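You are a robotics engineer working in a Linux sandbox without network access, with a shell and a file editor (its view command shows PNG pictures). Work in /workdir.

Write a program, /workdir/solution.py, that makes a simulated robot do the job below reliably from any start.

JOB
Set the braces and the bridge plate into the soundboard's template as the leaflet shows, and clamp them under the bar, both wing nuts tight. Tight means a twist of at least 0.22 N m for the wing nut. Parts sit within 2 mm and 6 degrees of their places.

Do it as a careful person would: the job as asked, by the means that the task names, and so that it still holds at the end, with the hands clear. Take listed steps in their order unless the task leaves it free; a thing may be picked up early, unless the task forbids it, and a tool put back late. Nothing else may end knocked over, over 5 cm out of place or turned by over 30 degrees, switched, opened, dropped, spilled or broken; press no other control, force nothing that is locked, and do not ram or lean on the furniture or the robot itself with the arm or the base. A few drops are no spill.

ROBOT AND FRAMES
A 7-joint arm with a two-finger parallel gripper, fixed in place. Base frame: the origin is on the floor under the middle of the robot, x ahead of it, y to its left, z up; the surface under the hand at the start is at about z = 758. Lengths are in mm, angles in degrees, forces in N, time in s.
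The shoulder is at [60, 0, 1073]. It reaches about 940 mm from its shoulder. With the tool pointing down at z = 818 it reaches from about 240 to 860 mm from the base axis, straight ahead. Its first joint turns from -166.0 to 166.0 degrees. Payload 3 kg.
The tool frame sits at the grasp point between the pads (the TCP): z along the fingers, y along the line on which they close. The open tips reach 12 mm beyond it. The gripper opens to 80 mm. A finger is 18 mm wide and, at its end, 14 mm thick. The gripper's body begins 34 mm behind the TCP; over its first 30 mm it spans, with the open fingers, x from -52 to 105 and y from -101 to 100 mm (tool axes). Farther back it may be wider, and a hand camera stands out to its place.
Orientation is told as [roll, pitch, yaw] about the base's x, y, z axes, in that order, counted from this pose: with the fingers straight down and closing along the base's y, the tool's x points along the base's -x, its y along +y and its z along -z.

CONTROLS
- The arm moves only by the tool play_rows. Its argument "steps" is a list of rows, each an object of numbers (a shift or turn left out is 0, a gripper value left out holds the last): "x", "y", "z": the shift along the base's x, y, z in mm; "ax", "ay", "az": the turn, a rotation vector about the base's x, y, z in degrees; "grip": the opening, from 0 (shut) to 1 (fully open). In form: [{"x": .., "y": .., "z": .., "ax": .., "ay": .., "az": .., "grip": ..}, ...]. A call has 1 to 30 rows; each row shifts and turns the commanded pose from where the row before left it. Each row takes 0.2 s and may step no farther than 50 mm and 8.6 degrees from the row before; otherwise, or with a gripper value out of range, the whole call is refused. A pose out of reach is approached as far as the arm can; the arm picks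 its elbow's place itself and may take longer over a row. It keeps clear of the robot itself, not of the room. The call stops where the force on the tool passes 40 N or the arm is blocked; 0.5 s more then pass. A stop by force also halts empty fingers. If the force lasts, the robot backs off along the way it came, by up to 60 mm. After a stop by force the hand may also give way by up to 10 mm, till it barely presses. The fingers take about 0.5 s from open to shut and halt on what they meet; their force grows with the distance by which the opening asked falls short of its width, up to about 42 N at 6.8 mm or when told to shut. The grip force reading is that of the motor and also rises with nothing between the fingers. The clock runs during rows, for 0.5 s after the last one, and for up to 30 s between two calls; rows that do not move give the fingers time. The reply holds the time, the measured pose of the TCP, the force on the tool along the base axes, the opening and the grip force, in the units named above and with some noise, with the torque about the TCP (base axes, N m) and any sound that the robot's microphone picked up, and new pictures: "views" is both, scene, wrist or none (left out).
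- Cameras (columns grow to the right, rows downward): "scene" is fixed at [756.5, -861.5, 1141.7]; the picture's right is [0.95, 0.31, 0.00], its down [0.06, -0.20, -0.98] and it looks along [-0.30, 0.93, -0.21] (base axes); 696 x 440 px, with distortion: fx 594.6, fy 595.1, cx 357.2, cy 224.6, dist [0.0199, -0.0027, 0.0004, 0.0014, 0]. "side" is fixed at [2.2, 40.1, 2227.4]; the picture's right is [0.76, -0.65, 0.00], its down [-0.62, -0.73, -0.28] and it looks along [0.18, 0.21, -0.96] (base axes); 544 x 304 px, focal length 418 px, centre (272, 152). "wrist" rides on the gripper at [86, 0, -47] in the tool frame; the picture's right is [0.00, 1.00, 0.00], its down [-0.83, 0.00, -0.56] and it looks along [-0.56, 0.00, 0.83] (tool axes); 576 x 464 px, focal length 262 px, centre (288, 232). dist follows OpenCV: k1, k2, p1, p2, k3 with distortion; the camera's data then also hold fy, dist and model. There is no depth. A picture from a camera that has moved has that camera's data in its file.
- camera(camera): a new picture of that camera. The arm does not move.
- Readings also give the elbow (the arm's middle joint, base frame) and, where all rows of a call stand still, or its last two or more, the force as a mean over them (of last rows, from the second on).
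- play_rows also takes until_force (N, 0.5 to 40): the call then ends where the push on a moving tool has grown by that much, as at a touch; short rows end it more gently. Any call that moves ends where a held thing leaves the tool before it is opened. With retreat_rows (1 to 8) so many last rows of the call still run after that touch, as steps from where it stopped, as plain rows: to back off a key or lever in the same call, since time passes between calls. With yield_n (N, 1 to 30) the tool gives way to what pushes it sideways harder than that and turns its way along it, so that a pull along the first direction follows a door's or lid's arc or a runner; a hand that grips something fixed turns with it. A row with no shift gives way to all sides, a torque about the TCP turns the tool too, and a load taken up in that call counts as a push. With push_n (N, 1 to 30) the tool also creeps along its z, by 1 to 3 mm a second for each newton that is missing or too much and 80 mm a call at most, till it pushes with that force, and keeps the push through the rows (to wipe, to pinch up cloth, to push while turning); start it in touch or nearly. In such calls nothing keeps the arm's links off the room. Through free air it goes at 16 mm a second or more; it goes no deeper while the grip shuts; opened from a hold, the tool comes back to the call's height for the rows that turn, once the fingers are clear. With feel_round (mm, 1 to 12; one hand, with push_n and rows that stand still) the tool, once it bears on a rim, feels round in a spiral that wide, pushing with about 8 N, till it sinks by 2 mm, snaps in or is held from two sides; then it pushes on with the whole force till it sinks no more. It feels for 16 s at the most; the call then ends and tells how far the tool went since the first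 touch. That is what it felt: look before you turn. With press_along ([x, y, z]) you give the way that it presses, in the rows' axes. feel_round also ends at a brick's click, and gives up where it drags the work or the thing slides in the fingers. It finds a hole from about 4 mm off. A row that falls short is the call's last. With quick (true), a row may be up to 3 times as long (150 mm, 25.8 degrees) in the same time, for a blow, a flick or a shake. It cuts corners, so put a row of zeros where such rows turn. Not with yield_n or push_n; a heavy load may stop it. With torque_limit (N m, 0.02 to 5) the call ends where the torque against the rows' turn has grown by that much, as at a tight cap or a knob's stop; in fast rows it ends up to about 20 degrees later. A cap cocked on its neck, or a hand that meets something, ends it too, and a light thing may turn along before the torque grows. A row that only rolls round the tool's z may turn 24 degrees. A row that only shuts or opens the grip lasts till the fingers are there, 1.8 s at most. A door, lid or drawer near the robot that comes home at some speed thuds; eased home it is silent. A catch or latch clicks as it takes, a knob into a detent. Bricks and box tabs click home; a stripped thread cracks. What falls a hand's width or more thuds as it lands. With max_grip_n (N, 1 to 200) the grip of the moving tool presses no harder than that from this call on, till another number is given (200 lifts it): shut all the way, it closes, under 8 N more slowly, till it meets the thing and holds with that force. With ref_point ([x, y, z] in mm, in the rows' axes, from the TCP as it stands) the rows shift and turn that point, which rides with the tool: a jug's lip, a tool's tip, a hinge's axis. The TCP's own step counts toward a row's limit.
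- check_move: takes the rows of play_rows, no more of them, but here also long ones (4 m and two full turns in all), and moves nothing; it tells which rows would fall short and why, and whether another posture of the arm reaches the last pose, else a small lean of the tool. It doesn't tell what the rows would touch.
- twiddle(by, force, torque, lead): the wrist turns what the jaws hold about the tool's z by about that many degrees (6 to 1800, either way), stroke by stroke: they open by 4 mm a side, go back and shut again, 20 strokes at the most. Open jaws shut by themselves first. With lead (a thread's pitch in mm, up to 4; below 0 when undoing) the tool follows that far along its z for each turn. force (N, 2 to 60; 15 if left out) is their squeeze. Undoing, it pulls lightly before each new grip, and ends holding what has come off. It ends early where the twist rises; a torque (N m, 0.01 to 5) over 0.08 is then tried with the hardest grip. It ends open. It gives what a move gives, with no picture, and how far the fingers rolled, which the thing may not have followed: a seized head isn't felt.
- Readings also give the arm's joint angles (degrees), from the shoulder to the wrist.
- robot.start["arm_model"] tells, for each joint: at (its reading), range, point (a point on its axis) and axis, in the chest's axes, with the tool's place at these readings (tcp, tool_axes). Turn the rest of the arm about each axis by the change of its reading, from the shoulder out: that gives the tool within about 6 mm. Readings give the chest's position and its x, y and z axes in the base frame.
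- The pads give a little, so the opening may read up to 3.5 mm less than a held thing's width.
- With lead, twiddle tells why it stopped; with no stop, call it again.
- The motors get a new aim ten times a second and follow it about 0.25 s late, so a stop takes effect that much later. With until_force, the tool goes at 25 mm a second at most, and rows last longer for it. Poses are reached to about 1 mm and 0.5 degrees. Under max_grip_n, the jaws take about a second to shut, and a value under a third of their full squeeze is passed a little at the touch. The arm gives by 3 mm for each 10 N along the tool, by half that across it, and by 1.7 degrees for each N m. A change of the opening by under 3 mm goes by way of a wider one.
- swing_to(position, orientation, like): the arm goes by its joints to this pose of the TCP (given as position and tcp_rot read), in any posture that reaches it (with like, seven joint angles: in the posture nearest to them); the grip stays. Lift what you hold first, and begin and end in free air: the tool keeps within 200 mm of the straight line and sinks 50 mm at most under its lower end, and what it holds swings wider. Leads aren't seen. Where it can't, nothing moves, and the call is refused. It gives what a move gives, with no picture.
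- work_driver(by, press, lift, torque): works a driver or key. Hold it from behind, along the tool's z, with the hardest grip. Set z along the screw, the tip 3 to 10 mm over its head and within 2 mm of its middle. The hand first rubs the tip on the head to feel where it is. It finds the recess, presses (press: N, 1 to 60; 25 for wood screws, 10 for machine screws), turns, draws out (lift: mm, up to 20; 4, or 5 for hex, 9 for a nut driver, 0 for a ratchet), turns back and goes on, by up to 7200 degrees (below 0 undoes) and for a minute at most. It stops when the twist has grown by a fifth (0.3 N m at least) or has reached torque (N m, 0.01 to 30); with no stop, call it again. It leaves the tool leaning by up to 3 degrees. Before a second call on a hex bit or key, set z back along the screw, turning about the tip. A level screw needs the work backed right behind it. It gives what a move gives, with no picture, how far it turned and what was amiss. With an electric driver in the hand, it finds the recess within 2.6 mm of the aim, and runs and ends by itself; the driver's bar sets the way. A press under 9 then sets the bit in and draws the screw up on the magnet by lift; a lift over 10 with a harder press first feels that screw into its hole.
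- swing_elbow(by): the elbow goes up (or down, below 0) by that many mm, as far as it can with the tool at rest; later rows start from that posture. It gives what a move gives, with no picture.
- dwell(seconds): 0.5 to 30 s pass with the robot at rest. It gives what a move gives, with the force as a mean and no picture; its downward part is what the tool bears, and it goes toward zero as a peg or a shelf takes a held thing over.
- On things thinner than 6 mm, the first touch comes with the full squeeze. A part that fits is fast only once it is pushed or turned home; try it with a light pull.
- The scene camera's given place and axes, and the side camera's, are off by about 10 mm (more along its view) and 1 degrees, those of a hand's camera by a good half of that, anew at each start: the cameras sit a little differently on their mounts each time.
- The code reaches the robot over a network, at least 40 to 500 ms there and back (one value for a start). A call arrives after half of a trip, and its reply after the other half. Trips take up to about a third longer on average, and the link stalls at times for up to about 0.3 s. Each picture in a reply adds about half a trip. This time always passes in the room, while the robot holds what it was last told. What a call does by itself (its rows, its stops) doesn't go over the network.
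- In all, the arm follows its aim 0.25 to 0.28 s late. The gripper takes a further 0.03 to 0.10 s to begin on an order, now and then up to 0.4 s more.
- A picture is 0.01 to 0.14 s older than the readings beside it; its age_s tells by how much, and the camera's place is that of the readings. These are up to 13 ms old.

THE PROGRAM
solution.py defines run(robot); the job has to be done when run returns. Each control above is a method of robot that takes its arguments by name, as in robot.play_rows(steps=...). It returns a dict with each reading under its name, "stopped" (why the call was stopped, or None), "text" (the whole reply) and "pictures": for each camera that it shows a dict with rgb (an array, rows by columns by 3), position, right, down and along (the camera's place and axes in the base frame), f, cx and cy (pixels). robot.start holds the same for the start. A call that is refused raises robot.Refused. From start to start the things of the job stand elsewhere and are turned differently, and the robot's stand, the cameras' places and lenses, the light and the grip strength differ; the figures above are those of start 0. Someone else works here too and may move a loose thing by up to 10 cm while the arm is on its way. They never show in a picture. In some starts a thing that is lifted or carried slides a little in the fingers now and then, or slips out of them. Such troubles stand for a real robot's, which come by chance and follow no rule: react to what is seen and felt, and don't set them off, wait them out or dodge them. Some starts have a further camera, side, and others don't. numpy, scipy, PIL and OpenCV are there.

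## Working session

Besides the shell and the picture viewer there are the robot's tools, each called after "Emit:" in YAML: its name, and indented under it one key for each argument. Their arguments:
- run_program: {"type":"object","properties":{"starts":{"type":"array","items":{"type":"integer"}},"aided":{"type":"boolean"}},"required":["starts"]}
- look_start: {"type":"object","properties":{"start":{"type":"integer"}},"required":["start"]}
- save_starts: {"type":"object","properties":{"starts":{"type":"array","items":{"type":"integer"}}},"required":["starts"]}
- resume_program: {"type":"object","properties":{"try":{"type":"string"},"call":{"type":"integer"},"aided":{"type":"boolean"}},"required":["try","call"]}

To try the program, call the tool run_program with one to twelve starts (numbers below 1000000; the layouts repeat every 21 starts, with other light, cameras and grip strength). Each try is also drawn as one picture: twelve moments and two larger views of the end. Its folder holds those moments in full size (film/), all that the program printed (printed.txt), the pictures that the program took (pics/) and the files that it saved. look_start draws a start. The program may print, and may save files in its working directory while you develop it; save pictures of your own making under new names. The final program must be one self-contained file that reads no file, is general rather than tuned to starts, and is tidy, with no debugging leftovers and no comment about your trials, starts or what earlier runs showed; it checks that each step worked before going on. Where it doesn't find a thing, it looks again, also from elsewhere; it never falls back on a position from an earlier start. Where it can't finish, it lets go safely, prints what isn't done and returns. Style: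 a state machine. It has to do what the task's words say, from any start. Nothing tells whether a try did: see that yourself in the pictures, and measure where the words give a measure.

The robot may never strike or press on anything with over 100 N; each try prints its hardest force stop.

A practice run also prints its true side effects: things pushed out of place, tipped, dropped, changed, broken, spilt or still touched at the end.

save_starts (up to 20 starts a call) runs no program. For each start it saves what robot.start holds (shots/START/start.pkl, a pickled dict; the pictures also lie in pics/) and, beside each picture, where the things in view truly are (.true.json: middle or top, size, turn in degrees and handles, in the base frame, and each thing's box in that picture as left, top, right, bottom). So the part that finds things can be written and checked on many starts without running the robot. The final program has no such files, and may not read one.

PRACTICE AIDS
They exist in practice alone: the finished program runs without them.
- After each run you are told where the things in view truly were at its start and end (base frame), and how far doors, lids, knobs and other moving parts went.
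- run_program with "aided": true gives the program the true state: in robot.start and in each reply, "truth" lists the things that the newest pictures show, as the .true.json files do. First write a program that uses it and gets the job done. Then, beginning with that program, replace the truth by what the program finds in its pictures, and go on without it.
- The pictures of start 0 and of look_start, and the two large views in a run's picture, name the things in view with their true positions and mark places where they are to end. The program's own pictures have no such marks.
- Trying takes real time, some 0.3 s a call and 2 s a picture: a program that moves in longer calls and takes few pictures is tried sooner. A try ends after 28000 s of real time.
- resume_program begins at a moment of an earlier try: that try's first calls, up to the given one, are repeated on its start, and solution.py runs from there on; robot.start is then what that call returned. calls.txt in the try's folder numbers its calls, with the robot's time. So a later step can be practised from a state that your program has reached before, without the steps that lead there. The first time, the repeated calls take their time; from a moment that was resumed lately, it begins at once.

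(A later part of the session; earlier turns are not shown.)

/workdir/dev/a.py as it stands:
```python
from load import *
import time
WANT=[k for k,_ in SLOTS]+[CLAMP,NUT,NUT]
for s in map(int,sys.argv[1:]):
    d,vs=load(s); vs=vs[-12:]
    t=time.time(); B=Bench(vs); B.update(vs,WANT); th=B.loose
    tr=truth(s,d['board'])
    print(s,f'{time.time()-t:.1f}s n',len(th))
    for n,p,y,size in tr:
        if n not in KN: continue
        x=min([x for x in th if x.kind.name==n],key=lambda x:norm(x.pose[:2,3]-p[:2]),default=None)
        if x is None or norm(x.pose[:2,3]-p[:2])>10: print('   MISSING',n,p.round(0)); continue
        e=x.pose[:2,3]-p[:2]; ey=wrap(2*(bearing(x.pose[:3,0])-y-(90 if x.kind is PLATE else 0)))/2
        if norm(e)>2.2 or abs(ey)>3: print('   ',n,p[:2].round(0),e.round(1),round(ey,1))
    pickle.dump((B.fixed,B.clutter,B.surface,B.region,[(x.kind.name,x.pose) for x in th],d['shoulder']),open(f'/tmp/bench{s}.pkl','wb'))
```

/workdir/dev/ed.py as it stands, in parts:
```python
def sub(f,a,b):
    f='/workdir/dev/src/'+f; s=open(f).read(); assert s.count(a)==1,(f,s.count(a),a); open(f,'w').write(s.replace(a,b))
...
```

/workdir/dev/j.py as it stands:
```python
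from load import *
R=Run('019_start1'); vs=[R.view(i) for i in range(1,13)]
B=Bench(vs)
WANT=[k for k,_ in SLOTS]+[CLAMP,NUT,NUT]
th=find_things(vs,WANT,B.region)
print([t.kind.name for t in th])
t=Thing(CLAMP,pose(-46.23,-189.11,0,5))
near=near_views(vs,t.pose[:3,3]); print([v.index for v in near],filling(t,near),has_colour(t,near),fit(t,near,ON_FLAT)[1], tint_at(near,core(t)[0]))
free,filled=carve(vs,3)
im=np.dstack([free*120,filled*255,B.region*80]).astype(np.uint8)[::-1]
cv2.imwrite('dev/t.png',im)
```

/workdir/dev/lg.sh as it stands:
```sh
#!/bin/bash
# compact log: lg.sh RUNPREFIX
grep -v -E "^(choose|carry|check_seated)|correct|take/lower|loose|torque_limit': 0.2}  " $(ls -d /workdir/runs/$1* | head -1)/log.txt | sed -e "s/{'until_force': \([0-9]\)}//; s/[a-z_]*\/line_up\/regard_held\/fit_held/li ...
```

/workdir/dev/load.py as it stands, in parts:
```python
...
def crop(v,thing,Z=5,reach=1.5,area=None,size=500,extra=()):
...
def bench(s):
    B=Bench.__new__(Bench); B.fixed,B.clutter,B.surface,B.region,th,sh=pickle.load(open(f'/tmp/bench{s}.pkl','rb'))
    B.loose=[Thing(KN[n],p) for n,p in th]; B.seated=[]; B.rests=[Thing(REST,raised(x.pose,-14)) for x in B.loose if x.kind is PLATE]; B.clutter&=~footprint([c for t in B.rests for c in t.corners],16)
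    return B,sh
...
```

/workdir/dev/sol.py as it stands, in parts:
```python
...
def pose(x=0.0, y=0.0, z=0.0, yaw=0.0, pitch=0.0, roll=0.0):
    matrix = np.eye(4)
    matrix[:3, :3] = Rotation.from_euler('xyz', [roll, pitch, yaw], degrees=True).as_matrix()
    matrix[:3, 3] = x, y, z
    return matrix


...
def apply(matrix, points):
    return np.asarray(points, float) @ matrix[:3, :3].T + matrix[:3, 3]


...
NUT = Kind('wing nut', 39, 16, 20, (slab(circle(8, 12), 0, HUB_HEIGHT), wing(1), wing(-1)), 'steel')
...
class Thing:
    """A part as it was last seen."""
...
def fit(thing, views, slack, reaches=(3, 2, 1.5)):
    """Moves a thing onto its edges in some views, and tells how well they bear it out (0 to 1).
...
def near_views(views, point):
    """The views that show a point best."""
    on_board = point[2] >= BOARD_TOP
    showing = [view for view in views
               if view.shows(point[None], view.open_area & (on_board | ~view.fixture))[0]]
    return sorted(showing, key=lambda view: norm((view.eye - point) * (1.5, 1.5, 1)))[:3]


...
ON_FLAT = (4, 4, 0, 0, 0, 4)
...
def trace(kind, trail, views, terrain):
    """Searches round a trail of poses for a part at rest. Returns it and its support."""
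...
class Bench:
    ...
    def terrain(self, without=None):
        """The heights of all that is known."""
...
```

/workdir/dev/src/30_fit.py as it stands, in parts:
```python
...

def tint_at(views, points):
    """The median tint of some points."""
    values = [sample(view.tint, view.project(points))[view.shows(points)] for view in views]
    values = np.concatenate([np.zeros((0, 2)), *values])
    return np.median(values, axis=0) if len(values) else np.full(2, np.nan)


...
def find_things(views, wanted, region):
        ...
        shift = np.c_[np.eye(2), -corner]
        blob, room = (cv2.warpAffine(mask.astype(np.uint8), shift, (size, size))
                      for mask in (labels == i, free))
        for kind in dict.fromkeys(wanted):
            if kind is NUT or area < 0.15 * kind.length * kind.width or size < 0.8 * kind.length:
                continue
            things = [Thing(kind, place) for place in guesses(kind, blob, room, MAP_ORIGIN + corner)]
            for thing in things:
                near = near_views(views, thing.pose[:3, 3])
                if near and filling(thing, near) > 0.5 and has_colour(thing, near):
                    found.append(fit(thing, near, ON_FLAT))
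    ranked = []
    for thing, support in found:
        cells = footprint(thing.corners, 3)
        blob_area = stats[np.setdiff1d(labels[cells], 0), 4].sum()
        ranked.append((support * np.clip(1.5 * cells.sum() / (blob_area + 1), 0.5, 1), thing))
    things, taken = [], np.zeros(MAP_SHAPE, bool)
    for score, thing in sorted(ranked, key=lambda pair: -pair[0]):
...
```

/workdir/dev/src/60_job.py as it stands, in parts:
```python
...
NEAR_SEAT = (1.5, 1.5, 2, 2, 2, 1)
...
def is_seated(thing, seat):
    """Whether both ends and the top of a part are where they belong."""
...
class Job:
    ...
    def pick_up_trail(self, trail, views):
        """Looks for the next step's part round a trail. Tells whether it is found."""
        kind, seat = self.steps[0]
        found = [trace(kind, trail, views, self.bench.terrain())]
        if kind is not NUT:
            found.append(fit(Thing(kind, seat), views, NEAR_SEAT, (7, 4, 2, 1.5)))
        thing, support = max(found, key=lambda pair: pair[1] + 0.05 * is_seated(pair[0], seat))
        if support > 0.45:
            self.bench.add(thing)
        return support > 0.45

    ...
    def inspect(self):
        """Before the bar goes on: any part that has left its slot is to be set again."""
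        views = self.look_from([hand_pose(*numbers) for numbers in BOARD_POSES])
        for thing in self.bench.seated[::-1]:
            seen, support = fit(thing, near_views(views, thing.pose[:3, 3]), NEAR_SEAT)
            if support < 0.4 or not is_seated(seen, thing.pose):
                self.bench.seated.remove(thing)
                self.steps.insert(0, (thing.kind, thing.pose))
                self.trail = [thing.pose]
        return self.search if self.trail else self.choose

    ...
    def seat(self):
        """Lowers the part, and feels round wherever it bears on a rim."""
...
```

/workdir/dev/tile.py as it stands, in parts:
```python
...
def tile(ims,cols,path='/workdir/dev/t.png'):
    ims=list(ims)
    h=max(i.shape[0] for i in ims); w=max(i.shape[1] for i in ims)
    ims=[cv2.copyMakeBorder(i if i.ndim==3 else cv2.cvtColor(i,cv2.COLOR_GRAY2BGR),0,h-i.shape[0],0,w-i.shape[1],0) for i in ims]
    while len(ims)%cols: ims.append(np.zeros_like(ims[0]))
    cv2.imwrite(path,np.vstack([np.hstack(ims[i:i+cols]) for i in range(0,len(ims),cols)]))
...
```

View /workdir/dev/t.png

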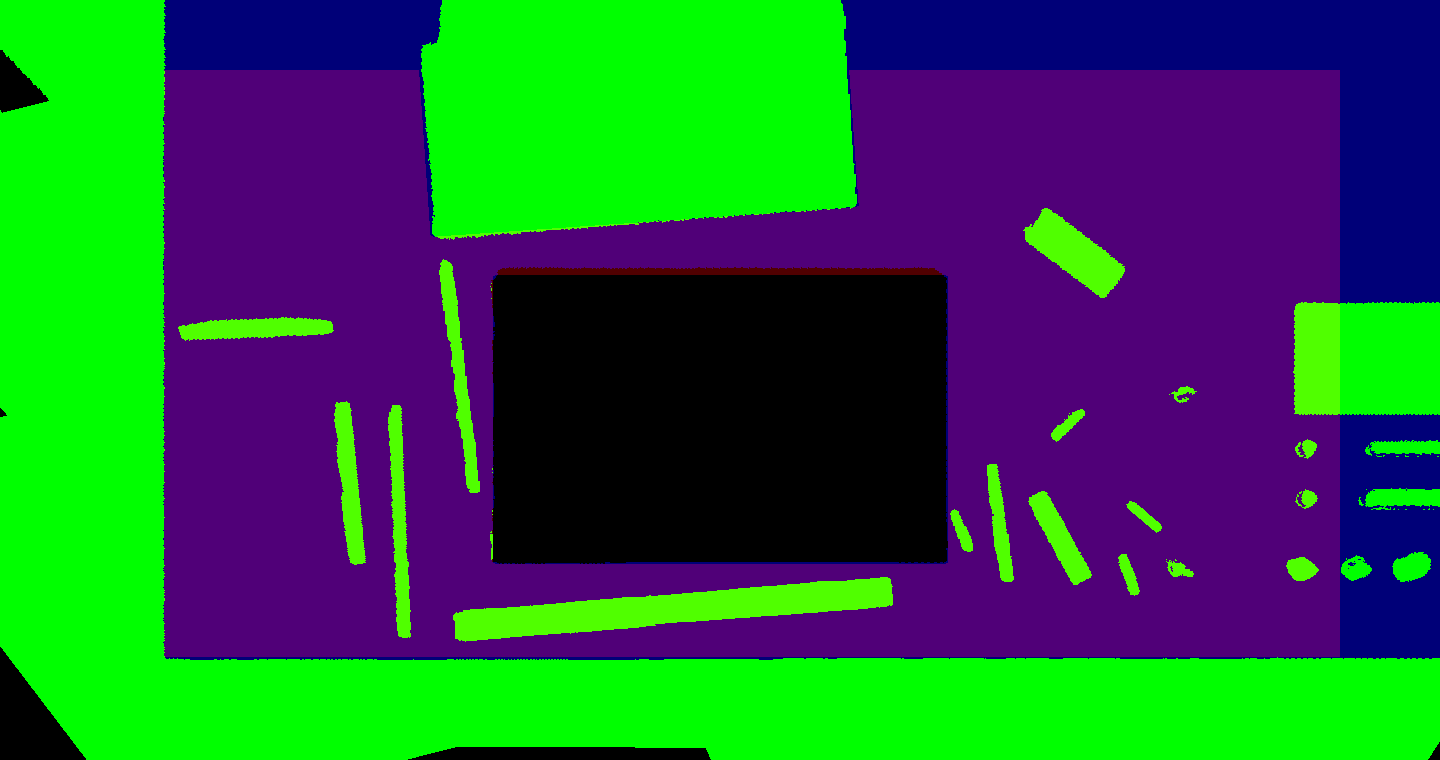

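```bash
cd /workdir && cat >> dev/j.py <<'EOF'
tile([crop(v,t,size=600) for v in near],3,'dev/t.png') if False else cv2.imwrite('dev/t.png',np.hstack([crop(v,t,size=560) for v in near]))
for x in (-180,180):
    nn=near_views(vs,apply(t.pose,(x,0,0))); print([v.index for v in nn])
nn=list(dict.fromkeys(near_views(vs,apply(t.pose,(-180,0,0)))[:2]+near_views(vs,apply(t.pose,(180,0,0)))[:2])); print(fit(t,nn,ON_FLAT)[1])
EOF
python3 dev/j.py
```

```text
['wing nut', 'wing nut', 'wide shoulder brace', 'flat neck graft', 'bridge plate', 'finger brace', 'finger brace', 'finger brace', 'long tone bar', 'blue-marked cross brace', 'short tone bar', 'finger brace', 'red-marked cross brace']
[3, 1, 2] 1.0 True 0.2964243097655842 [ 0.4796772  -0.17158413]
[10, 11, 1]
[3, 5, 6]
0.8556485014502807
```

View /workdir/dev/t.png

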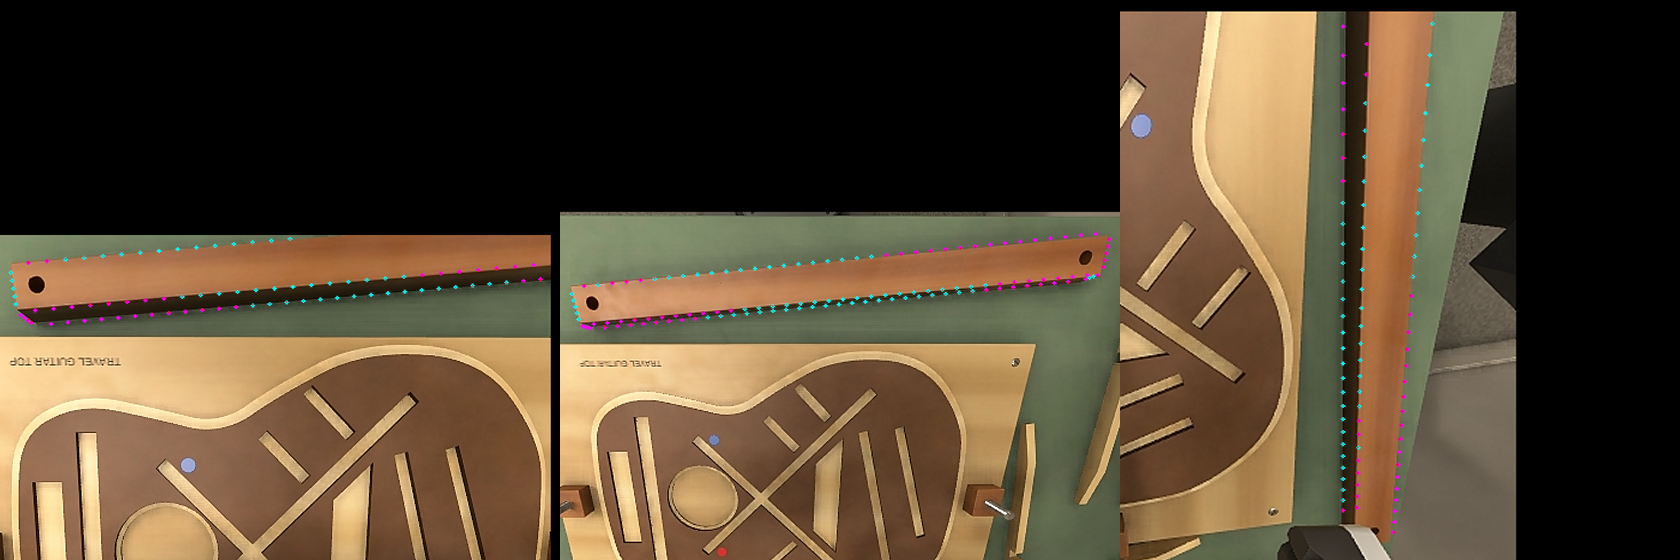

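```bash
cd /workdir && cat dev/ed.py && python3 - <<'EOF'
import sys; sys.path.insert(0,'dev')
from ed import *
sub('30_fit.py','''def tint_at(views, points):''','''def views_of(thing, views):
    """The views that show a thing's two ends best."""
    ends = apply(thing.pose, [(side * 0.4 * thing.kind.length, 0, 0) for side in (-1, 1)])
    return list(dict.fromkeys(view for end in ends for view in near_views(views, end)))


def tint_at(views, points):''')
sub('30_fit.py','''                near = near_views(views, thing.pose[:3, 3])
                if near and filling''','''                near = views_of(thing, views)
                if near and filling''')
sub('60_job.py','fit(thing, near_views(views, thing.pose[:3, 3]), NEAR_SEAT)','fit(thing, views_of(thing, views), NEAR_SEAT)')
sub('60_job.py','''        found = [trace(kind, trail, views, self.bench.terrain())]
        if kind is not NUT:
            found.append(fit(Thing(kind, seat), views, NEAR_SEAT, (7, 4, 2, 1.5)))
        thing, support = max(found, key=lambda pair: pair[1] + 0.05 * is_seated(pair[0], seat))
''','''        thing, support = trace(kind, trail, views, self.bench.terrain())
        in_seat, its_support = fit(Thing(kind, seat), views, NEAR_SEAT, (7, 4, 2, 1.5))
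        if its_support > support - 0.05 and in_seat.pose[2, 3] > seat[2, 3] - 2 and kind is not NUT:
            thing, support = in_seat, its_support
''')
EOF
python3 dev/build.py log && cd dev && (python3 a.py 0 1 2 3 4 5 6 7 8 9 10 & python3 a.py 11 12 13 14 15 16 17 18 19 20; wait) ; cd .. && python3 dev/j.py | head -1
```

```text
def sub(f,a,b):
    f='/workdir/dev/src/'+f; s=open(f).read(); assert s.count(a)==1,(f,s.count(a),a); open(f,'w').write(s.replace(a,b))
def between(f,a,z,b):
    """replace from the start of a up to (not including) z"""
    f='/workdir/dev/src/'+f; s=open(f).read(); i=s.index(a); j=s.index(z,i+1) if z else len(s); open(f,'w').write(s[:i]+b+s[j:])
11 15.6s n 14
12 11.9s n 14
13 16.8s n 14
14 11.9s n 14
15 11.8s n 14
16 12.4s n 14
17 11.3s n 14
18 13.1s n 14
19 12.7s n 14
20 13.1s n 14
0 14.6s n 14
1 12.9s n 14
2 12.3s n 14
3 12.3s n 14
4 9.6s n 14
5 10.8s n 14
6 10.2s n 14
7 11.9s n 14
8 12.7s n 14
9 14.3s n 14
10 12.3s n 14
['wing nut', 'wing nut', 'wide shoulder brace', 'flat neck graft', 'short tone bar', 'finger brace', 'long tone bar', 'finger brace', 'red-marked cross brace', 'blue-marked cross brace', 'finger brace', 'bridge plate', 'clamp bar', 'finger brace']
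```

Emit:
run_program:
  starts: [4,7,15,2,11,14]

```text
start 4: the program ran to its end; ended at 666 s after 261 calls; force stops 0; side effects: none; picture: runs/020_start4/film.png
truly, at the start (base frame, mm): red-marked cross brace middle [187.0, 668.0, 748.0], turned 44.0 degrees; blue-marked cross brace middle [162.0, 698.0, 748.0], turned 41.0 degrees; wide shoulder brace middle [115.0, 797.0, 748.0], turned 72.0 degrees; long tone bar middle [15.0, 644.0, 748.0], turned -129.0 degrees; short tone bar middle [701.0, 92.0, 748.0], turned -48.0 degrees; finger brace middle [727.0, 352.0, 746.0], turned 174.0 degrees; finger brace middle [681.0, 531.0, 746.0], turned -144.0 degrees; finger brace middle [504.0, 146.0, 746.0], turned -13.0 degrees; finger brace middle [493.0, 198.0, 746.0], turned 41.0 degrees; flat neck graft middle [594.0, 100.0, 744.0], turned -37.0 degrees; bridge plate middle [629.0, 272.0, 756.0], turned 59.0 degrees; clamp bar middle [245.0, 369.0, 749.0], turned -43.0 degrees; wing nut middle [756.0, 418.0, 750.0], turned -138.0 degrees; wing nut middle [409.0, 169.0, 750.0], turned 18.0 degrees
truly, at the end (base frame, mm): red-marked cross brace middle [187.0, 668.0, 748.0], turned 44.0 degrees; blue-marked cross brace middle [162.0, 698.0, 748.0], turned 41.0 degrees; wide shoulder brace middle [115.0, 797.0, 748.0], turned 72.0 degrees; long tone bar middle [15.0, 644.0, 748.0], turned -129.0 degrees; short tone bar middle [701.0, 92.0, 748.0], turned -48.0 degrees; finger brace middle [727.0, 352.0, 746.0], turned 174.0 degrees; finger brace middle [681.0, 531.0, 746.0], turned -144.0 degrees; finger brace middle [504.0, 146.0, 746.0], turned -13.0 degrees; finger brace middle [493.0, 198.0, 746.0], turned 41.0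 degrees; flat neck graft middle [594.0, 100.0, 744.0], turned -37.0 degrees; bridge plate middle [364.0, 545.0, 767.0], turned -30.0 degrees; clamp bar middle [245.0, 369.0, 749.0], turned -43.0 degrees; wing nut middle [756.0, 418.0, 750.0], turned -138.0 degrees; wing nut middle [409.0, 169.0, 750.0], turned 18.0 degrees; bridge plate rest middle [630.0, 272.0, 747.0], turned -31.0 degrees
carry: the part has left the hand
choose: the hand has no room at the bridge plate
choose: the hand has no room at the bridge plate
choose: the hand has no room at the bridge plate
choose: the hand has no room at the bridge plate
choose: the hand has no room at the bridge plate
choose: the hand has no room at the bridge plate
choose: the hand has no room at the bridge plate
choose: the hand has no room at the bridge plate
choose: the hand has no room at the bridge plate
choose: the hand has no room at the bridge plate
Not done: bridge plate, red-marked cross brace, blue-marked cross brace, long tone bar, short tone bar, finger brace, finger brace, finger brace, finger brace, flat neck graft, wide shoulder brace, clamp bar, wing nut, wing nut

start 7: the program ran to its end; ended at 967 s after 407 calls; force stops 0; side effects: none; picture: runs/020_start7/film.png
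truly, at the start (base frame, mm): red-marked cross brace middle [293.0, 635.0, 748.0], turned -121.0 degrees; blue-marked cross brace middle [276.0, 766.0, 748.0], turned 64.0 degrees; wide shoulder brace middle [89.0, 657.0, 748.0], turned -51.0 degrees; long tone bar middle [189.0, 836.0, 748.0], turned 23.0 degrees; short tone bar middle [435.0, 207.0, 748.0], turned 138.0 degrees; finger brace middle [780.0, 38.0, 746.0], turned 125.0 degrees; finger brace middle [648.0, 17.0, 746.0], turned -135.0 degrees; finger brace middle [715.0, 206.0, 746.0], turned 7.0 degrees; finger brace middle [621.0, 92.0, 746.0], turned 74.0 degrees; flat neck graft middle [739.0, 135.0, 744.0], turned 42.0 degrees; bridge plate middle [775.0, 283.0, 756.0], turned 52.0 degrees; clamp bar middle [382.0, 325.0, 749.0], turned -45.0 degrees; wing nut middle [823.0, 309.0, 750.0], turned -35.0 degrees; wing nut middle [672.0, 275.0, 750.0], turned 68.0 degrees
truly, at the end (base frame, mm): red-marked cross brace middle [481.0, 443.0, 768.0], turned 0.0 degrees; blue-marked cross brace middle [511.0, 474.0, 768.0], turned -90.0 degrees; wide shoulder brace middle [89.0, 657.0, 748.0], turned -51.0 degrees; long tone bar middle [239.0, 571.0, 744.0], turned 25.0 degrees; short tone bar middle [435.0, 207.0, 748.0], turned 138.0 degrees; finger brace middle [780.0, 38.0, 746.0], turned 125.0 degrees; finger brace middle [648.0, 17.0, 746.0], turned -135.0 degrees; finger brace middle [715.0, 206.0, 746.0], turned 7.0 degrees; finger brace middle [621.0, 92.0, 746.0], turned 74.0 degrees; flat neck graft middle [739.0, 135.0, 744.0], turned 42.0 degrees; bridge plate middle [465.0, 491.0, 763.0], turned -45.0 degrees; clamp bar middle [382.0, 325.0, 749.0], turned -45.0 degrees; wing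 nut middle [823.0, 309.0, 750.0], turned -35.0 degrees; wing nut middle [672.0, 275.0, 750.0], turned 68.0 degrees; leaflet middle [721.0, 652.0, 873.0], turned -53.0 degrees
choose: the hand has no room at the long tone bar
choose: the hand has no room at the long tone bar
choose: the hand has no room at the long tone bar
choose: the hand has no room at the long tone bar
choose: the hand has no room at the long tone bar
choose: the hand has no room at the long tone bar
choose: the hand has no room at the long tone bar
choose: the hand has no room at the long tone bar
choose: the hand has no room at the long tone bar
choose: the hand has no room at the long tone bar
choose: the hand has no room at the long tone bar
Not done: long tone bar, short tone bar, finger brace, finger brace, finger brace, finger brace, flat neck graft, wide shoulder brace, clamp bar, wing nut, wing nut

start 15: the program ran to its end; ended at 1026 s after 465 calls; force stops 1, the hardest at 40 N; side effects: none; picture: runs/020_start15/film.png
truly, at the start (base frame, mm): red-marked cross brace middle [176.0, 727.0, 748.0], turned -117.0 degrees; blue-marked cross brace middle [-88.0, 776.0, 748.0], turned -129.0 degrees; wide shoulder brace middle [-23.0, 624.0, 748.0], turned 147.0 degrees; long tone bar middle [81.0, 833.0, 748.0], turned -156.0 degrees; short tone bar middle [504.0, 221.0, 748.0], turned 152.0 degrees; finger brace middle [525.0, 87.0, 746.0], turned 103.0 degrees; finger brace middle [603.0, 405.0, 746.0], turned 140.0 degrees; finger brace middle [352.0, 169.0, 746.0], turned 61.0 degrees; finger brace middle [551.0, 134.0, 746.0], turned -65.0 degrees; flat neck graft middle [440.0, 128.0, 744.0], turned -47.0 degrees; bridge plate middle [601.0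, 291.0, 756.0], turned 61.0 degrees; clamp bar middle [219.0, 221.0, 749.0], turned 134.0 degrees; wing nut middle [646.0, 184.0, 750.0], turned -142.0 degrees; wing nut middle [638.0, 66.0, 750.0], turned 103.0 degrees; leaflet middle [498.0, 654.0, 873.0], turned -43.0 degrees; bridge plate rest middle [601.0, 291.0, 747.0], turned -29.0 degrees
truly, at the end (base frame, mm): red-marked cross brace middle [269.0, 444.0, 768.0], turned 0.0 degrees; blue-marked cross brace middle [299.0, 473.0, 768.0], turned -90.0 degrees; wide shoulder brace middle [-23.0, 624.0, 748.0], turned 147.0 degrees; long tone bar middle [104.0, 691.0, 744.0], turned -155.0 degrees; short tone bar middle [504.0, 221.0, 748.0], turned 152.0 degrees; finger brace middle [525.0, 87.0, 746.0], turned 103.0 degrees; finger brace middle [603.0, 405.0, 746.0], turned 140.0 degrees; finger brace middle [352.0, 169.0, 746.0], turned 61.0 degrees; finger brace middle [551.0, 134.0, 746.0], turned -65.0 degrees; flat neck graft middle [440.0, 128.0, 744.0], turned -47.0 degrees; bridge plate middle [253.0, 490.0, 763.0], turned -45.0 degrees; clamp bar middle [219.0, 221.0, 749.0], turned 134.0 degrees; wing nut middle [646.0, 184.0, 750.0], turned -142.0 degrees; wing nut middle [638.0, 66.0, 750.0], turned 103.0 degrees; leaflet middle [498.0, 654.0, 873.0], turned -43.0 degrees
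choose: the hand has no room at the long tone bar
choose: the hand has no room at the long tone bar
take: the long tone bar is not between the fingers
take: the long tone bar is not between the fingers
choose: the hand has no room at the long tone bar
take: the long tone bar is not between the fingers
take: the long tone bar is not between the fingers
choose: the hand has no room at the long tone bar
take: the long tone bar is not between the fingers
take: the long tone bar is not between the fingers
take: the arm was stopped (stopped in row 1: the force on the tool passed its limit at 40 N (the readings are from after the stop); the commanded pose is now the measured one)
Not done: long tone bar, short tone bar, finger brace, finger brace, finger brace, finger brace, flat neck graft, wide shoulder brace, clamp bar, wing nut, wing nut

start 2: the program ran to its end; ended at 1029 s after 533 calls; force stops 1, the hardest at 40 N; side effects: none; picture: runs/020_start2/film.png
truly, at the start (base frame, mm): red-marked cross brace middle [641.0, 417.0, 748.0], turned 179.0 degrees; blue-marked cross brace middle [678.0, 443.0, 748.0], turned 0.0 degrees; wide shoulder brace middle [552.0, 532.0, 748.0], turned -179.0 degrees; long tone bar middle [516.0, 632.0, 748.0], turned 38.0 degrees; short tone bar middle [499.0, -169.0, 748.0], turned -79.0 degrees; finger brace middle [591.0, -113.0, 746.0], turned 98.0 degrees; finger brace middle [558.0, -298.0, 746.0], turned -74.0 degrees; finger brace middle [437.0, -214.0, 746.0], turned 167.0 degrees; finger brace middle [821.0, -32.0, 746.0], turned 143.0 degrees; flat neck graft middle [486.0, -334.0, 744.0], turned -48.0 degrees; bridge plate middle [808.0, -135.0, 756.0], turned -8.0 degrees; clamp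 bar middle [434.0, 166.0, 749.0], turned -85.0 degrees; wing nut middle [561.0, -241.0, 750.0], turned 110.0 degrees; wing nut middle [617.0, -330.0, 750.0], turned 140.0 degrees
truly, at the end (base frame, mm): red-marked cross brace middle [604.0, 173.0, 768.0], turned -45.0 degrees; blue-marked cross brace middle [646.0, 173.0, 768.0], turned -135.0 degrees; wide shoulder brace middle [625.0, 44.0, 768.0], turned 0.0 degrees; long tone bar middle [631.0, 268.0, 768.0], turned 15.0 degrees; short tone bar middle [611.0, 300.0, 768.0], turned 18.0 degrees; finger brace middle [717.0, 201.0, 767.0], turned 135.0 degrees; finger brace middle [689.0, 173.0, 767.0], turned -45.0 degrees; finger brace middle [532.0, 200.0, 767.0], turned -134.0 degrees; finger brace middle [561.0, 173.0, 767.0], turned 45.0 degrees; flat neck graft middle [625.0, 17.0, 765.0], turned 0.0 degrees; bridge plate middle [626.0, 218.0, 763.0], turned -90.0 degrees; clamp bar middle [625.0, 170.0, 785.0], turned -90.0 degrees; wing nut middle [625.0, 372.0, 804.0], turned -89.0 degrees; wing nut middle [625.0, -32.0, 804.0], turned -96.0 degrees

start 11: the program ran to its end; ended at 1021 s after 573 calls; force stops 0; side effects: none; picture: runs/020_start11/film.png
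truly, at the start (base frame, mm): red-marked cross brace middle [654.0, 464.0, 748.0], turned -178.0 degrees; blue-marked cross brace middle [686.0, 404.0, 748.0], turned -12.0 degrees; wide shoulder brace middle [511.0, 329.0, 748.0], turned 19.0 degrees; long tone bar middle [511.0, 553.0, 748.0], turned -11.0 degrees; short tone bar middle [538.0, -235.0, 748.0], turned -40.0 degrees; finger brace middle [548.0, -346.0, 746.0], turned -98.0 degrees; finger brace middle [423.0, -304.0, 746.0], turned 69.0 degrees; finger brace middle [802.0, -131.0, 746.0], turned 68.0 degrees; finger brace middle [490.0, -313.0, 746.0], turned 166.0 degrees; flat neck graft middle [467.0, -364.0, 744.0], turned -8.0 degrees; bridge plate middle [690.0, -265.0, 756.0], turned 0.0 degrees; clamp bar middle [427.0, 57.0, 749.0], turned -91.0 degrees; wing nut middle [829.0, -280.0, 750.0], turned -143.0 degrees; wing nut middle [459.0, -231.0, 750.0], turned 104.0 degrees
truly, at the end (base frame, mm): red-marked cross brace middle [604.0, 74.0, 768.0], turned -45.0 degrees; blue-marked cross brace middle [646.0, 74.0, 768.0], turned -135.0 degrees; wide shoulder brace middle [625.0, -56.0, 768.0], turned 0.0 degrees; long tone bar middle [631.0, 168.0, 768.0], turned -165.0 degrees; short tone bar middle [611.0, 200.0, 768.0], turned 18.0 degrees; finger brace middle [717.0, 101.0, 767.0], turned -45.0 degrees; finger brace middle [689.0, 73.0, 767.0], turned 135.0 degrees; finger brace middle [561.0, 72.0, 767.0], turned 45.0 degrees; finger brace middle [532.0, 101.0, 767.0], turned -135.0 degrees; flat neck graft middle [625.0, -83.0, 765.0], turned 0.0 degrees; bridge plate middle [626.0, 118.0, 763.0], turned -90.0 degrees; clamp bar middle [624.0, 71.0, 785.0], turned -90.0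 degrees; wing nut middle [625.0, -132.0, 804.0], turned 108.0 degrees; wing nut middle [625.0, 272.0, 804.0], turned -59.0 degrees
seat: the finger brace is not recognised in the hand
carry: the part has left the hand

start 14: the program ran to its end; ended at 1251 s after 562 calls; force stops 0; side effects: none; picture: runs/020_start14/film.png
truly, at the start (base frame, mm): red-marked cross brace middle [219.0, 713.0, 748.0], turned 48.0 degrees; blue-marked cross brace middle [195.0, 733.0, 748.0], turned 46.0 degrees; wide shoulder brace middle [46.0, 768.0, 748.0], turned 14.0 degrees; long tone bar middle [270.0, 714.0, 748.0], turned 42.0 degrees; short tone bar middle [472.0, 200.0, 748.0], turned -53.0 degrees; finger brace middle [557.0, 283.0, 746.0], turned -150.0 degrees; finger brace middle [678.0, 108.0, 746.0], turned 130.0 degrees; finger brace middle [804.0, 255.0, 746.0], turned 112.0 degrees; finger brace middle [597.0, 284.0, 746.0], turned 43.0 degrees; flat neck graft middle [766.0, 386.0, 744.0], turned 112.0 degrees; bridge plate middle [693.0, 298.0, 756.0], turned 17.0 degrees; clamp bar middle [250.0, 429.0, 749.0], turned -47.0 degrees; wing nut middle [645.0, 387.0, 750.0], turned 14.0 degrees; wing nut middle [763.0, 170.0, 750.0], turned 91.0 degrees
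truly, at the end (base frame, mm): red-marked cross brace middle [410.0, 514.0, 768.0], turned 0.0 degrees; blue-marked cross brace middle [441.0, 544.0, 768.0], turned -90.0 degrees; wide shoulder brace middle [517.0, 437.0, 768.0], turned -135.0 degrees; long tone bar middle [363.0, 600.0, 768.0], turned 60.0 degrees; short tone bar middle [326.0, 608.0, 768.0], turned -117.0 degrees; finger brace middle [472.0, 574.0, 767.0], turned -180.0 degrees; finger brace middle [472.0, 614.0, 767.0], turned -180.0 degrees; finger brace middle [381.0, 483.0, 767.0], turned 90.0 degrees; finger brace middle [341.0, 484.0, 767.0], turned 90.0 degrees; flat neck graft middle [536.0, 418.0, 765.0], turned 45.0 degrees; bridge plate middle [394.0, 561.0, 763.0], turned -45.0 degrees; clamp bar middle [428.0, 527.0, 785.0], turned -45.0 degrees; wing nut middle [571.0, 384.0, 804.0], turned -18.0 degrees; wing nut middle [285.0, 670.0, 804.0], turned 1.0 degrees
seat: the finger brace is not recognised in the hand
```

```bash
cd /workdir && bash dev/lg.sh 020_start4 | head -24; echo ------; bash dev/lg.sh 020_start7 | sed -n '24,48p'; echo -----;  bash dev/lg.sh 020_start15 | sed -n '24,70p'
```

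```text
find_board bridge plate t 0.0 pic 1
calibrate bridge plate t 0.0 pic 1
survey bridge plate t 19.7 pic 6
 part [322.99 12.08 14. ] 14 grasp (([ 0. , 0. , 14.2]), 180, ([0., 0.]), 36, (5.0)) 
take bridge plate t 44.9 pic 13
 fit take/hover bridge plate [-0. 0.32 0. 0. 0. 0.18] 0.88 pics [13]
 play take/come_down/lower [-0.65 0.13 0.11 -0.11 -0.08 0.05] F [0.5 0.07 0.2 ] gap 36.0
 fit lift bridge plate [-0.09 -0.06 -0.19 -0.01 -0.09 -0.03] 0.85 pics [14]
 fit lift bridge plate [-0.21 -0.05 -0.28 0.01 -0.05 -0.04] 0.85 pics [14]
 EXC carry/travel the part has left the hand at [-49.98 -0.56 46.56] gap 0.0 t 89.5 stopped in row 12: the held thing left the tool; the commanded pose is now the measure
 TROUBLE the part has left the hand
recover bridge plate t 89.5 pic 15
search bridge plate t 91.6 pic 15
 trace bridge plate from [30.25 21.87 90.5 ] to [-49.86 -1.16 32. ] -90 -> [-58.47 18.4 23.21] [ -8.86 3.05 -75.35] 0.96 pics [15, 16, 17]
 fit search/pick_up_trail bridge plate [ 0.13 0.17 -0.62 -3.88 1.28 -0.38] 0.25 pics [15, 16, 17]
 TROUBLE the hand has no room at the bridge plate
recover bridge plate t 102.2 pic 18
survey bridge plate t 107.1 pic 18
 trace bridge plate from [30.25 21.87 90.5 ] to [-49.86 -1.16 32. ] -90 -> [-58.42 17.89 23.75] [-10.82 3.01 -75.46] 0.86 pics [26, 27, 28]
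 fit survey/pick_up_trail bridge plate [ 0.13 0.48 -1.78 0.09 -0.03 0.06] 0.3 pics [26, 27, 28]
 TROUBLE the hand has no room at the bridge plate
recover bridge plate t 154.3 pic 29
survey bridge plate t 171.1 pic 29
 trace bridge plate from [30.25 21.87 90.5 ] to [-49.86 -1.16 32. ] -90 -> [-58.46 17.97 23.6 ] [ -8.95 2.9 -75.38] 0.8 pics [37, 36, 33]
------
 play seat/lower in row 6: TOUCH [-0.55 0.4 3.72 0.18 0.11 0.05] F [0.21 0.07 0.6 ] gap 7.2
 play seat/press {'push_n': 8, 'press_along': [0, 0, -1], 'feel_round': 3} in row 2: SANK [ 0.22 -0.37 0.32 0.46 0.25 -0.14] F [ 1.15 -0.62 7.26] gap 7.2
 fit check_seated red-marked c [-0.23 -0.71 0.45 -0.76 0.08 0.05] 0.83 pics [21, 22]
 part [-376.66 61.42 0. ] 109 grasp (([-8.36, 0. , 19.71]), 180, ([ -0., -16.]), 20, (5.9)) 
take blue-marked cross brace t 145.8 pic 23
 fit take/hover blue-marked [ 0.57 -0.09 0. 0. 0. 0.03] 0.6 pics [23]
 play take/come_down/lower [ 0.32 -0.29 0.84 -0. -0.03 0.04] F [0.14 0.57 1. ] gap 20.0
 fit lift blue-marked [ 0.24 -0.04 0.09 0.05 -0. 0.05] 0.37 pics [24]
 fit lift blue-marked [ 0.88 -0.04 0.75 0.15 -2.08 0.06] 0.42 pics [24]
seat blue-marked cross brace t 174.2 pic 25
 fit line blue-marked [ 0.18 -0. 0.06 0.01 0.09 0.13] 0.39 pics [25]
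 fit line blue-marked [-0.27 -0.09 2.23 -0.07 1.83 0.17] 0.4 pics [25]
 play seat/lower in row 16: TOUCH [-0.26 1. -0.31 -0.25 0.02 -0.36] F [-0.78 -1.06 0.3 ] gap 6.9
 fit check_seated blue-marked [-0.63 0.34 -0.63 0.08 0.05 -0.17] 0.8 pics [26, 27]
 part [-487.5 49.11 0. ] 68 grasp None slide ((5.0), 0, ([32., 0.]), ([ 55.68, -22.36])) cpu 1
slide_clear long tone bar t 191.4 pic 28
 fit slide_clear/hover long tone ba [ 0.66 -0.2 0. 0. 0. -0.35] 0.54 pics [28]
 play slide_clear/come_down/lower [0.22 0.22 0.77 0.03 0.17 0.09] F [-0.07 0.21 0.2 ] gap 69.8
 play slide_clear [0.13 0.66 0.17 0.23 0.2 0.09] F [-1.34 0.21 2.7 ] gap 69.8
search long tone bar t 209.3 pic 29
 trace long tone ba from [-487.5 49.11 0. ] to [-436.46 28.62 0. ] 68 -> [-438.03 30.47 1.13] [ -4.8 0.18 -111.74] LYING 0.85 pics [29, 30, 31]
 fit search/pick_up_trail long tone ba [ 0. -0. 0. 0. 0. -0.] 0.0 pics [29, 30, 31]
 part [-438.03 30.47 1.13] -112 grasp None slide ((5.0), 0, ([-8., 0.]), ([ 65.02, -25.93])) cpu 3
slide_clear long tone bar t 220.9 pic 32
 fit slide_clear/hover long tone ba [-0.7 0.21 0. 0. -0. 0.12] 0.23 pics [32]
-----
 play seat/lower in row 4: TOUCH [-0.45 1.49 4.25 0.18 0.03 0.17] F [-0.64 0.07 0.1 ] gap 7.3
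 play seat/press {'push_n': 8, 'press_along': [0, 0, -1], 'feel_round': 3} in row 2: SANK [ 0.33 -1.13 -0.25 -0.17 1.09 -0.04] F [-0.95 -0.36 7.41] gap 7.3
 fit check_seated red-marked c [-0.54 -0.64 -0.15 -0.21 0.01 0.02] 0.85 pics [21, 22]
 part [-491.32 -38. 0. ] -84 grasp None slide ((5.0), 0, ([-8., 0.]), ([39.78, 4.19])) cpu 1
slide_clear blue-marked cross brace t 144.3 pic 23
 fit slide_clear/hover blue-marked [0.02 0.45 0. 0. 0. 0.09] 0.82 pics [23]
 play slide_clear/come_down/lower [ 1.09 -0.83 0.32 -0.01 0.01 0.14] F [-0.78 0.21 0.3 ] gap 69.9
 play slide_clear [-0.15 0.26 0.41 -0.01 0.01 0.14] F [-0.07 -0.21 0. ] gap 69.9
search blue-marked cross brace t 162.1 pic 24
 trace blue-marked from [-491.32 -38. 0. ] to [-456.51 -34.33 0. ] -84 -> [-458.21 -34.76 0.15] [ -1.23 0.29 -83.9 ] 0.88 pics [24, 25, 26]
 fit search/pick_up_trail blue-marked [0. 0. 0. 0. 0. 0.] 0.0 pics [24, 25, 26]
 part [-458.21 -34.76 0.15] -84 grasp (([70. , 0. , 17.7]), 180, ([0., 0.]), 20, (4.2)) 
take blue-marked cross brace t 173.2 pic 27
 fit take/hover blue-marked [ 0.21 -0.2 -0. 0. -0. 0.05] 0.76 pics [27]
 play take/come_down/lower [ 0.66 0.22 -0.75 -0.32 0.14 -0.21] F [ 1.13 -0.71 0.3 ] gap 20.1
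 fit lift blue-marked [ 0.01 -0.29 0.09 0.12 -0.01 0.21] 0.57 pics [28]
 fit lift blue-marked [-0.23 -0.24 0.52 0.3 0.44 0.2 ] 0.57 pics [28]
seat blue-marked cross brace t 202.1 pic 29
 fit line blue-marked [ 0.09 -0.22 0.04 0.13 -0.01 0.07] 0.5 pics [29]
 fit line blue-marked [ 0.61 -0.17 -0.17 0.29 -0.46 0.07] 0.57 pics [29]
 play seat/lower in row 10: TOUCH [ 0.16 0.5 7.5 0.25 -0.47 -0.03] F [-0.42 0.57 0.5 ] gap 7.1
 play seat/press {'push_n': 8, 'press_along': [0, 0, -1], 'feel_round': 3} in row 2: SANK [ 0.09 -0.14 -1.3 -0.1 -0.69 0.27] F [ 0.95 -0.44 6.4 ] gap 7.1
 fit check_seated blue-marked [ 0.2 -0.06 -0.3 0.43 0.06 0.19] 0.85 pics [30, 31]
 part [-411.13 121.5 0. ] 69 grasp (([-36.47, 0. , 20.62]), 0, ([ 0., -32.]), 20, (17.9)) slide (np.float64(5.0), 0, ([24., 0.]), ([ 28.09, -10.53])) cpu 1
slide_clear long tone bar t 221.8 pic 32
 fit slide_clear/hover long tone ba [ 0.55 -1.75 0. 0. 0. -0.22] 0.37 pics [32]
 play slide_clear/come_down/lower [ 0.58 0.25 -0.72 -0.2 0.32 -0.17] F [-0. -0.42 -0.5 ] gap 69.9
 play slide_clear [-0.51 -0.42 0.78 -0.16 0.42 -0.17] F [-0.57 -0.71 -0.2 ] gap 69.9
search long tone bar t 236.4 pic 33
 trace long tone ba from [-411.13 121.5 0. ] to [-387.72 112.73 0. ] 69 -> [-387.75 112.9 -0.08] [ -2.96 0.07 -111.03] LYING 0.92 pics [33, 34, 35]
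 fit search/pick_up_trail long tone ba [ 0. -0. 0. 0. 0. -0.] 0.0 pics [33, 34, 35]
 part [-387.75 112.9 -0.08] -111 grasp None slide ((5.0), 0, ([-8., 0.]), ([ 56.01, -21.53])) cpu 3
slide_clear long tone bar t 247.7 pic 36
 fit slide_clear/hover long tone ba [-0.15 0.08 0. -0. -0. 0.07] 0.63 pics [36]
 play slide_clear/come_down/lower [ 0.52 -0.04 1.66 -0.06 0.17 0.31] F [-0.07 0.78 -0.5 ] gap 70.0
 play slide_clear [ 0.08 0.24 0.2 -0.11 -0.23 -0.31] F [-0.35 -0.07 0.5 ] gap 70.0
search long tone bar t 269.8 pic 37
 trace long tone ba from [-387.75 112.9 -0.08] to [-336.41 93.17 -0.08] -111 -> [-335.45 93.95 -0.42] [ 2.37 -0.12 -111.24] LYING 0.9 pics [37, 38, 39]
 fit search/pick_up_trail long tone ba [-0.2 0.22 -3.33 -1.04 4.25 3.23] 0.14 pics [37, 38, 39]
 part [-335.45 93.95 -0.42] -111 grasp None slide ((5.0), 0, ([0., 0.]), ([ 55.92, -21.74])) cpu 4
slide_clear long tone bar t 280.9 pic 40
 fit slide_clear/hover long tone ba [-0.03 -0.14 0. -0. -0. 0.11] 0.84 pics [40]
 play slide_clear/come_down/lower [-1.23 -0.75 1.54 0.14 -0.15 0.14] F [ 0.28 -0.28 -1.5 ] gap 70.0
 play slide_clear [ 0.81 2.14 -0.8 -0.29 0.13 0.12] F [-0.14 -0.14 1.4 ] gap 70.0
search long tone bar t 303.8 pic 41
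 trace long tone ba from [-335.45 93.95 -0.42] to [-284.19 74.02 -0.42] -111 -> [-283.89 75.2 -0.62] [ -0.45 -0.01 -111. ] LYING 0.88 pics [41, 42, 43]
 fit search/pick_up_trail long tone ba [ 11.25 6.39 -14.95 20.99 -3.78 -0.68] 0.54 pics [41, 42, 43]
```

```bash
cd /workdir && grep -B4 -A8 "not recognised" runs/020_start11/log.txt runs/020_start14/log.txt -h | cut -c1-200 | sed 's/  */ /g'; grep -B3 -A3 "40 N" runs/020_start2/log.txt | cut -c1-260| sed 's/  */ /g'; grep -h "40 N" runs/019_start1/log.txt | sed 's/  */ /g'; cat dev/show.py dev/show3.py dev/b.py
```

```text
 play seat/lower {'until_force': 3} in row 3: TOUCH [-0.89 -0.41 7.89 0.28 -0.27 0.12] F [-0.4 -1.1 0.8] T [0.03, 0.04, -0.02] gap 6.0
 play seat/press {'push_n': 8, 'press_along': [0, 0, -1], 'feel_round': 3} [-6.4 -7.31 7.09 1.76 -0.63 -0.31] F [-0.4 -0.17 7.19] T [0.05, -0.08, 0.01] gap 5.9
 fit seat/line_up/regard_held/fit_held finger brace [0. 0. 0. 0. 0. 0.] 0.0 pics [50]
 fit seat/line_up/regard_held/fit_held finger brace [0. 0. 0. 0. 0. 0.] 0.0 pics [50]
 TROUBLE the finger brace is not recognised in the hand
recover finger brace t 375.8 pic 51
 play recover/clear_hand/lower {'until_force': 3} in row 5: TOUCH [ 1.46 -2.33 6.63 -0.49 -0.52 -0.42] F [ 0.3 -0.7 -0.1] T [0.04, 0.01, -0.02] gap 5.9
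search finger brace t 389.6 pic 51
 trace finger brace from [ 384.02 -137.84 6.45] to [ 384.02 -137.84 6.45] 76 -> [ 386.16 -131.03 -0.33] [ 0.03 0.23 76.42] 0.85 pics [51, 52, 53]
 fit search/pick_up_trail finger brace [-0. 0. 0. 0. 0. 0.] 0.0 pics [51, 52, 53]
choose finger brace t 398.8 pic 54
 part [ 373.27 -202.6 0. ] -21 grasp (array([ 0. , 0. , 17.7]), 180, array([0., 0.]), 19, np.float64(0.5)) slide False cpu 0
take finger brace t 398.8 pic 54
--
 play seat/lower {'until_force': 3} in row 3: TOUCH [-7.03 -6.3 6.15 -1.23 0.69 0.05] F [0.21 1.06 1.4 ] T [0.03, -0.01, 0.05] gap 5.9
 play seat/press {'push_n': 8, 'press_along': [0, 0, -1], 'feel_round': 3} [-7.39 -6.94 5.85 -0.4 1.24 0.89] F [ 0.07 -0.06 7.23] T [-0.02, 0.07, -0.07] gap 5.9
 fit seat/line_up/regard_held/fit_held finger brace [-0. 0. 0. 0. 0. 0.] 0.0 pics [46]
 fit seat/line_up/regard_held/fit_held finger brace [-0. 0. 0. 0. 0. 0.] 0.0 pics [46]
 TROUBLE the finger brace is not recognised in the hand
recover finger brace t 433.9 pic 47
 play recover/clear_hand/lower {'until_force': 3} in row 5: TOUCH [-0.14 0.35 6.26 -0.19 -0.03 -0.21] F [0.21 0.21 0.4 ] T [-0.03, 0.01, -0.03] gap 5.9
search finger brace t 449.4 pic 47
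 trace finger brace from [263.53 -80.89 6.51] to [263.53 -80.89 6.51] 74 -> [266.1 -72.04 -0.15] [ 0.03 0.16 74.13] 0.85 pics [47, 48, 49]
 fit search/pick_up_trail finger brace [ 0. -0. 0. 0. 0. 0.] 0.0 pics [47, 48, 49]
choose finger brace t 460.8 pic 50
 part [ 472.72 -118.46 0. ] -5 grasp (array([ 0. , 0. , 17.7]), 0, array([0., 0.]), 19, np.float64(0.5)) slide False cpu 1
take finger brace t 460.8 pic 50
 fit seat/line_up/regard_held/fit_held bridge plate [-0.43 0.08 -0. -0.18 -0.57 -0.21] 0.79 pics [15]
 play seat/line_up/correct {'until_force': 5} [ 0.12 -0.07 7.03 0.23 -0.07 -0.03] F [0.5 0.3 0.5] T [0.01, 0.01, -0.02] gap 22.9
 play seat/lower {'until_force': 3} in row 5: TOUCH [ 0.02 -0.27 2.93 0.23 -0.07 -0.03] F [-0.7 -1. 0.2] T [0.02, 0.01, -0.02] gap 22.9
 play seat/press {'push_n': 8, 'press_along': [0, 0, -1], 'feel_round': 3} in row 2: the force on the tool passed its limit at 40 N (the readings are from af [-0.18 -0.37 1.83 0.23 0.03 0.07] F [ 1.06 -1.36 4.92] T [0.01, 0.02, 0.01] gap 22.8
check_seated bridge plate t 91.6 pic 16
 fit check_seated bridge plate [-0.45 0.05 0. 0.24 0.05 -0.04] 0.93 pics [16, 17]
choose bridge plate t 100.3 pic 18
 play seat/press {'push_n': 8, 'press_along': [0, 0, -1], 'feel_round': 3} in row 2: the force on the tool passed its limit at 40 N (the readings are from af [-1.32 0.71 1.02 0.69 0.54 0.45] F [-0.25 -0.28 7.66] T [0.02, 0.01, -0.04] gap 6.3
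# show.py RUN cols pic pic ...  (crop with the fit's overlay; 'f12' = full picture)
from load import *
R=Run(sys.argv[1]); ims=[]
for a in sys.argv[3:]:
    i=int(a.lstrip('f')); v=R.view(i)
    if a[0]=='f': im=bgr(v)
    else:
        f=R.fit_at(i); im=crop(v,Thing(KN[f[1]],f[3]),size=464)
    cv2.putText(im,str(i),(5,25),0,0.8,(0,255,255),2); ims.append(im)
tile(ims,int(sys.argv[2]))
# show3.py cols RUN:pic ...  (full pictures from several runs)
from load import *
ims=[];Rs={}
for a in sys.argv[2:]:
    r,i=a.split(':'); R=Rs.setdefault(r,None) or Run(r); Rs[r]=R
    im=bgr(R.view(int(i))); cv2.putText(im,a,(5,25),0,0.7,(0,255,255),2); ims.append(im)
tile(ims,int(sys.argv[1]))
from load import *
import time
for s in map(int,sys.argv[1:]):
    B,sh=bench(s); out=[]; t=time.time()
    for kind,seat in SLOTS+[(CLAMP,CLAMP_SEAT)]+[(NUT,pose(x,0,STUD_TOP)) for x in STUD_X]:
        seats=[seat] if kind.mark or kind is PLATE else [seat@pose(yaw=a) for a in (range(0,360,45) if kind is NUT else (0,180))]
        c=[(plan_grasp(x,seats,B.room(x),sh),x) for x in B.loose if x.kind is kind]
        g,x=min(c,key=lambda p:p[0].cost if p[0] else 1e9)
        desc=f'{kind.name[:9]}@{x.pose[0,3]:.0f},{x.pose[1,3]:.0f},{bearing(x.pose[:3,0]):.0f} r{norm((x.pose[:3,3]-sh)[:2]):.0f}'
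        if g is None or g.cost>16:
            room=B.room(x); t0=time.time()
            def merit(m):
                g=plan_grasp(m,seats,room,sh,12); return g and 13-g.cost
            sl=plan_slide(x,room,B.surface|footprint(x.corners,3),sh,merit)
            if sl:
                sl,shift,_=sl; hd,lean=heading_and_lean(sl.hold)
                out.append(f'{"RAKE%d"%sl.skew if sl.play else "PRESS"} {desc} c{g and round(g.cost)} by {shift[:2,3].round()} x{sl.hold[0,3]:.0f} hd{hd:.0f} lean{lean[:2].round()} {time.time()-t0:.0f}s')
            else: out.append(f'NONE {desc} c{g and round(g.cost)} {time.time()-t0:.0f}s')
        elif g.cost>12: 
            hd,lean=heading_and_lean(g.hold); out.append(f'{desc} c{g.cost:.0f} x{g.hold[0,3]:.0f} p{norm(lean):.0f} slack{(g.gap-kind.width)/2}')
        B.loose.remove(x)
        if kind is not NUT: B.seated.append(Thing(kind,seat))
    print(s,f'{time.time()-t:.0f}s','; '.join(out))
```

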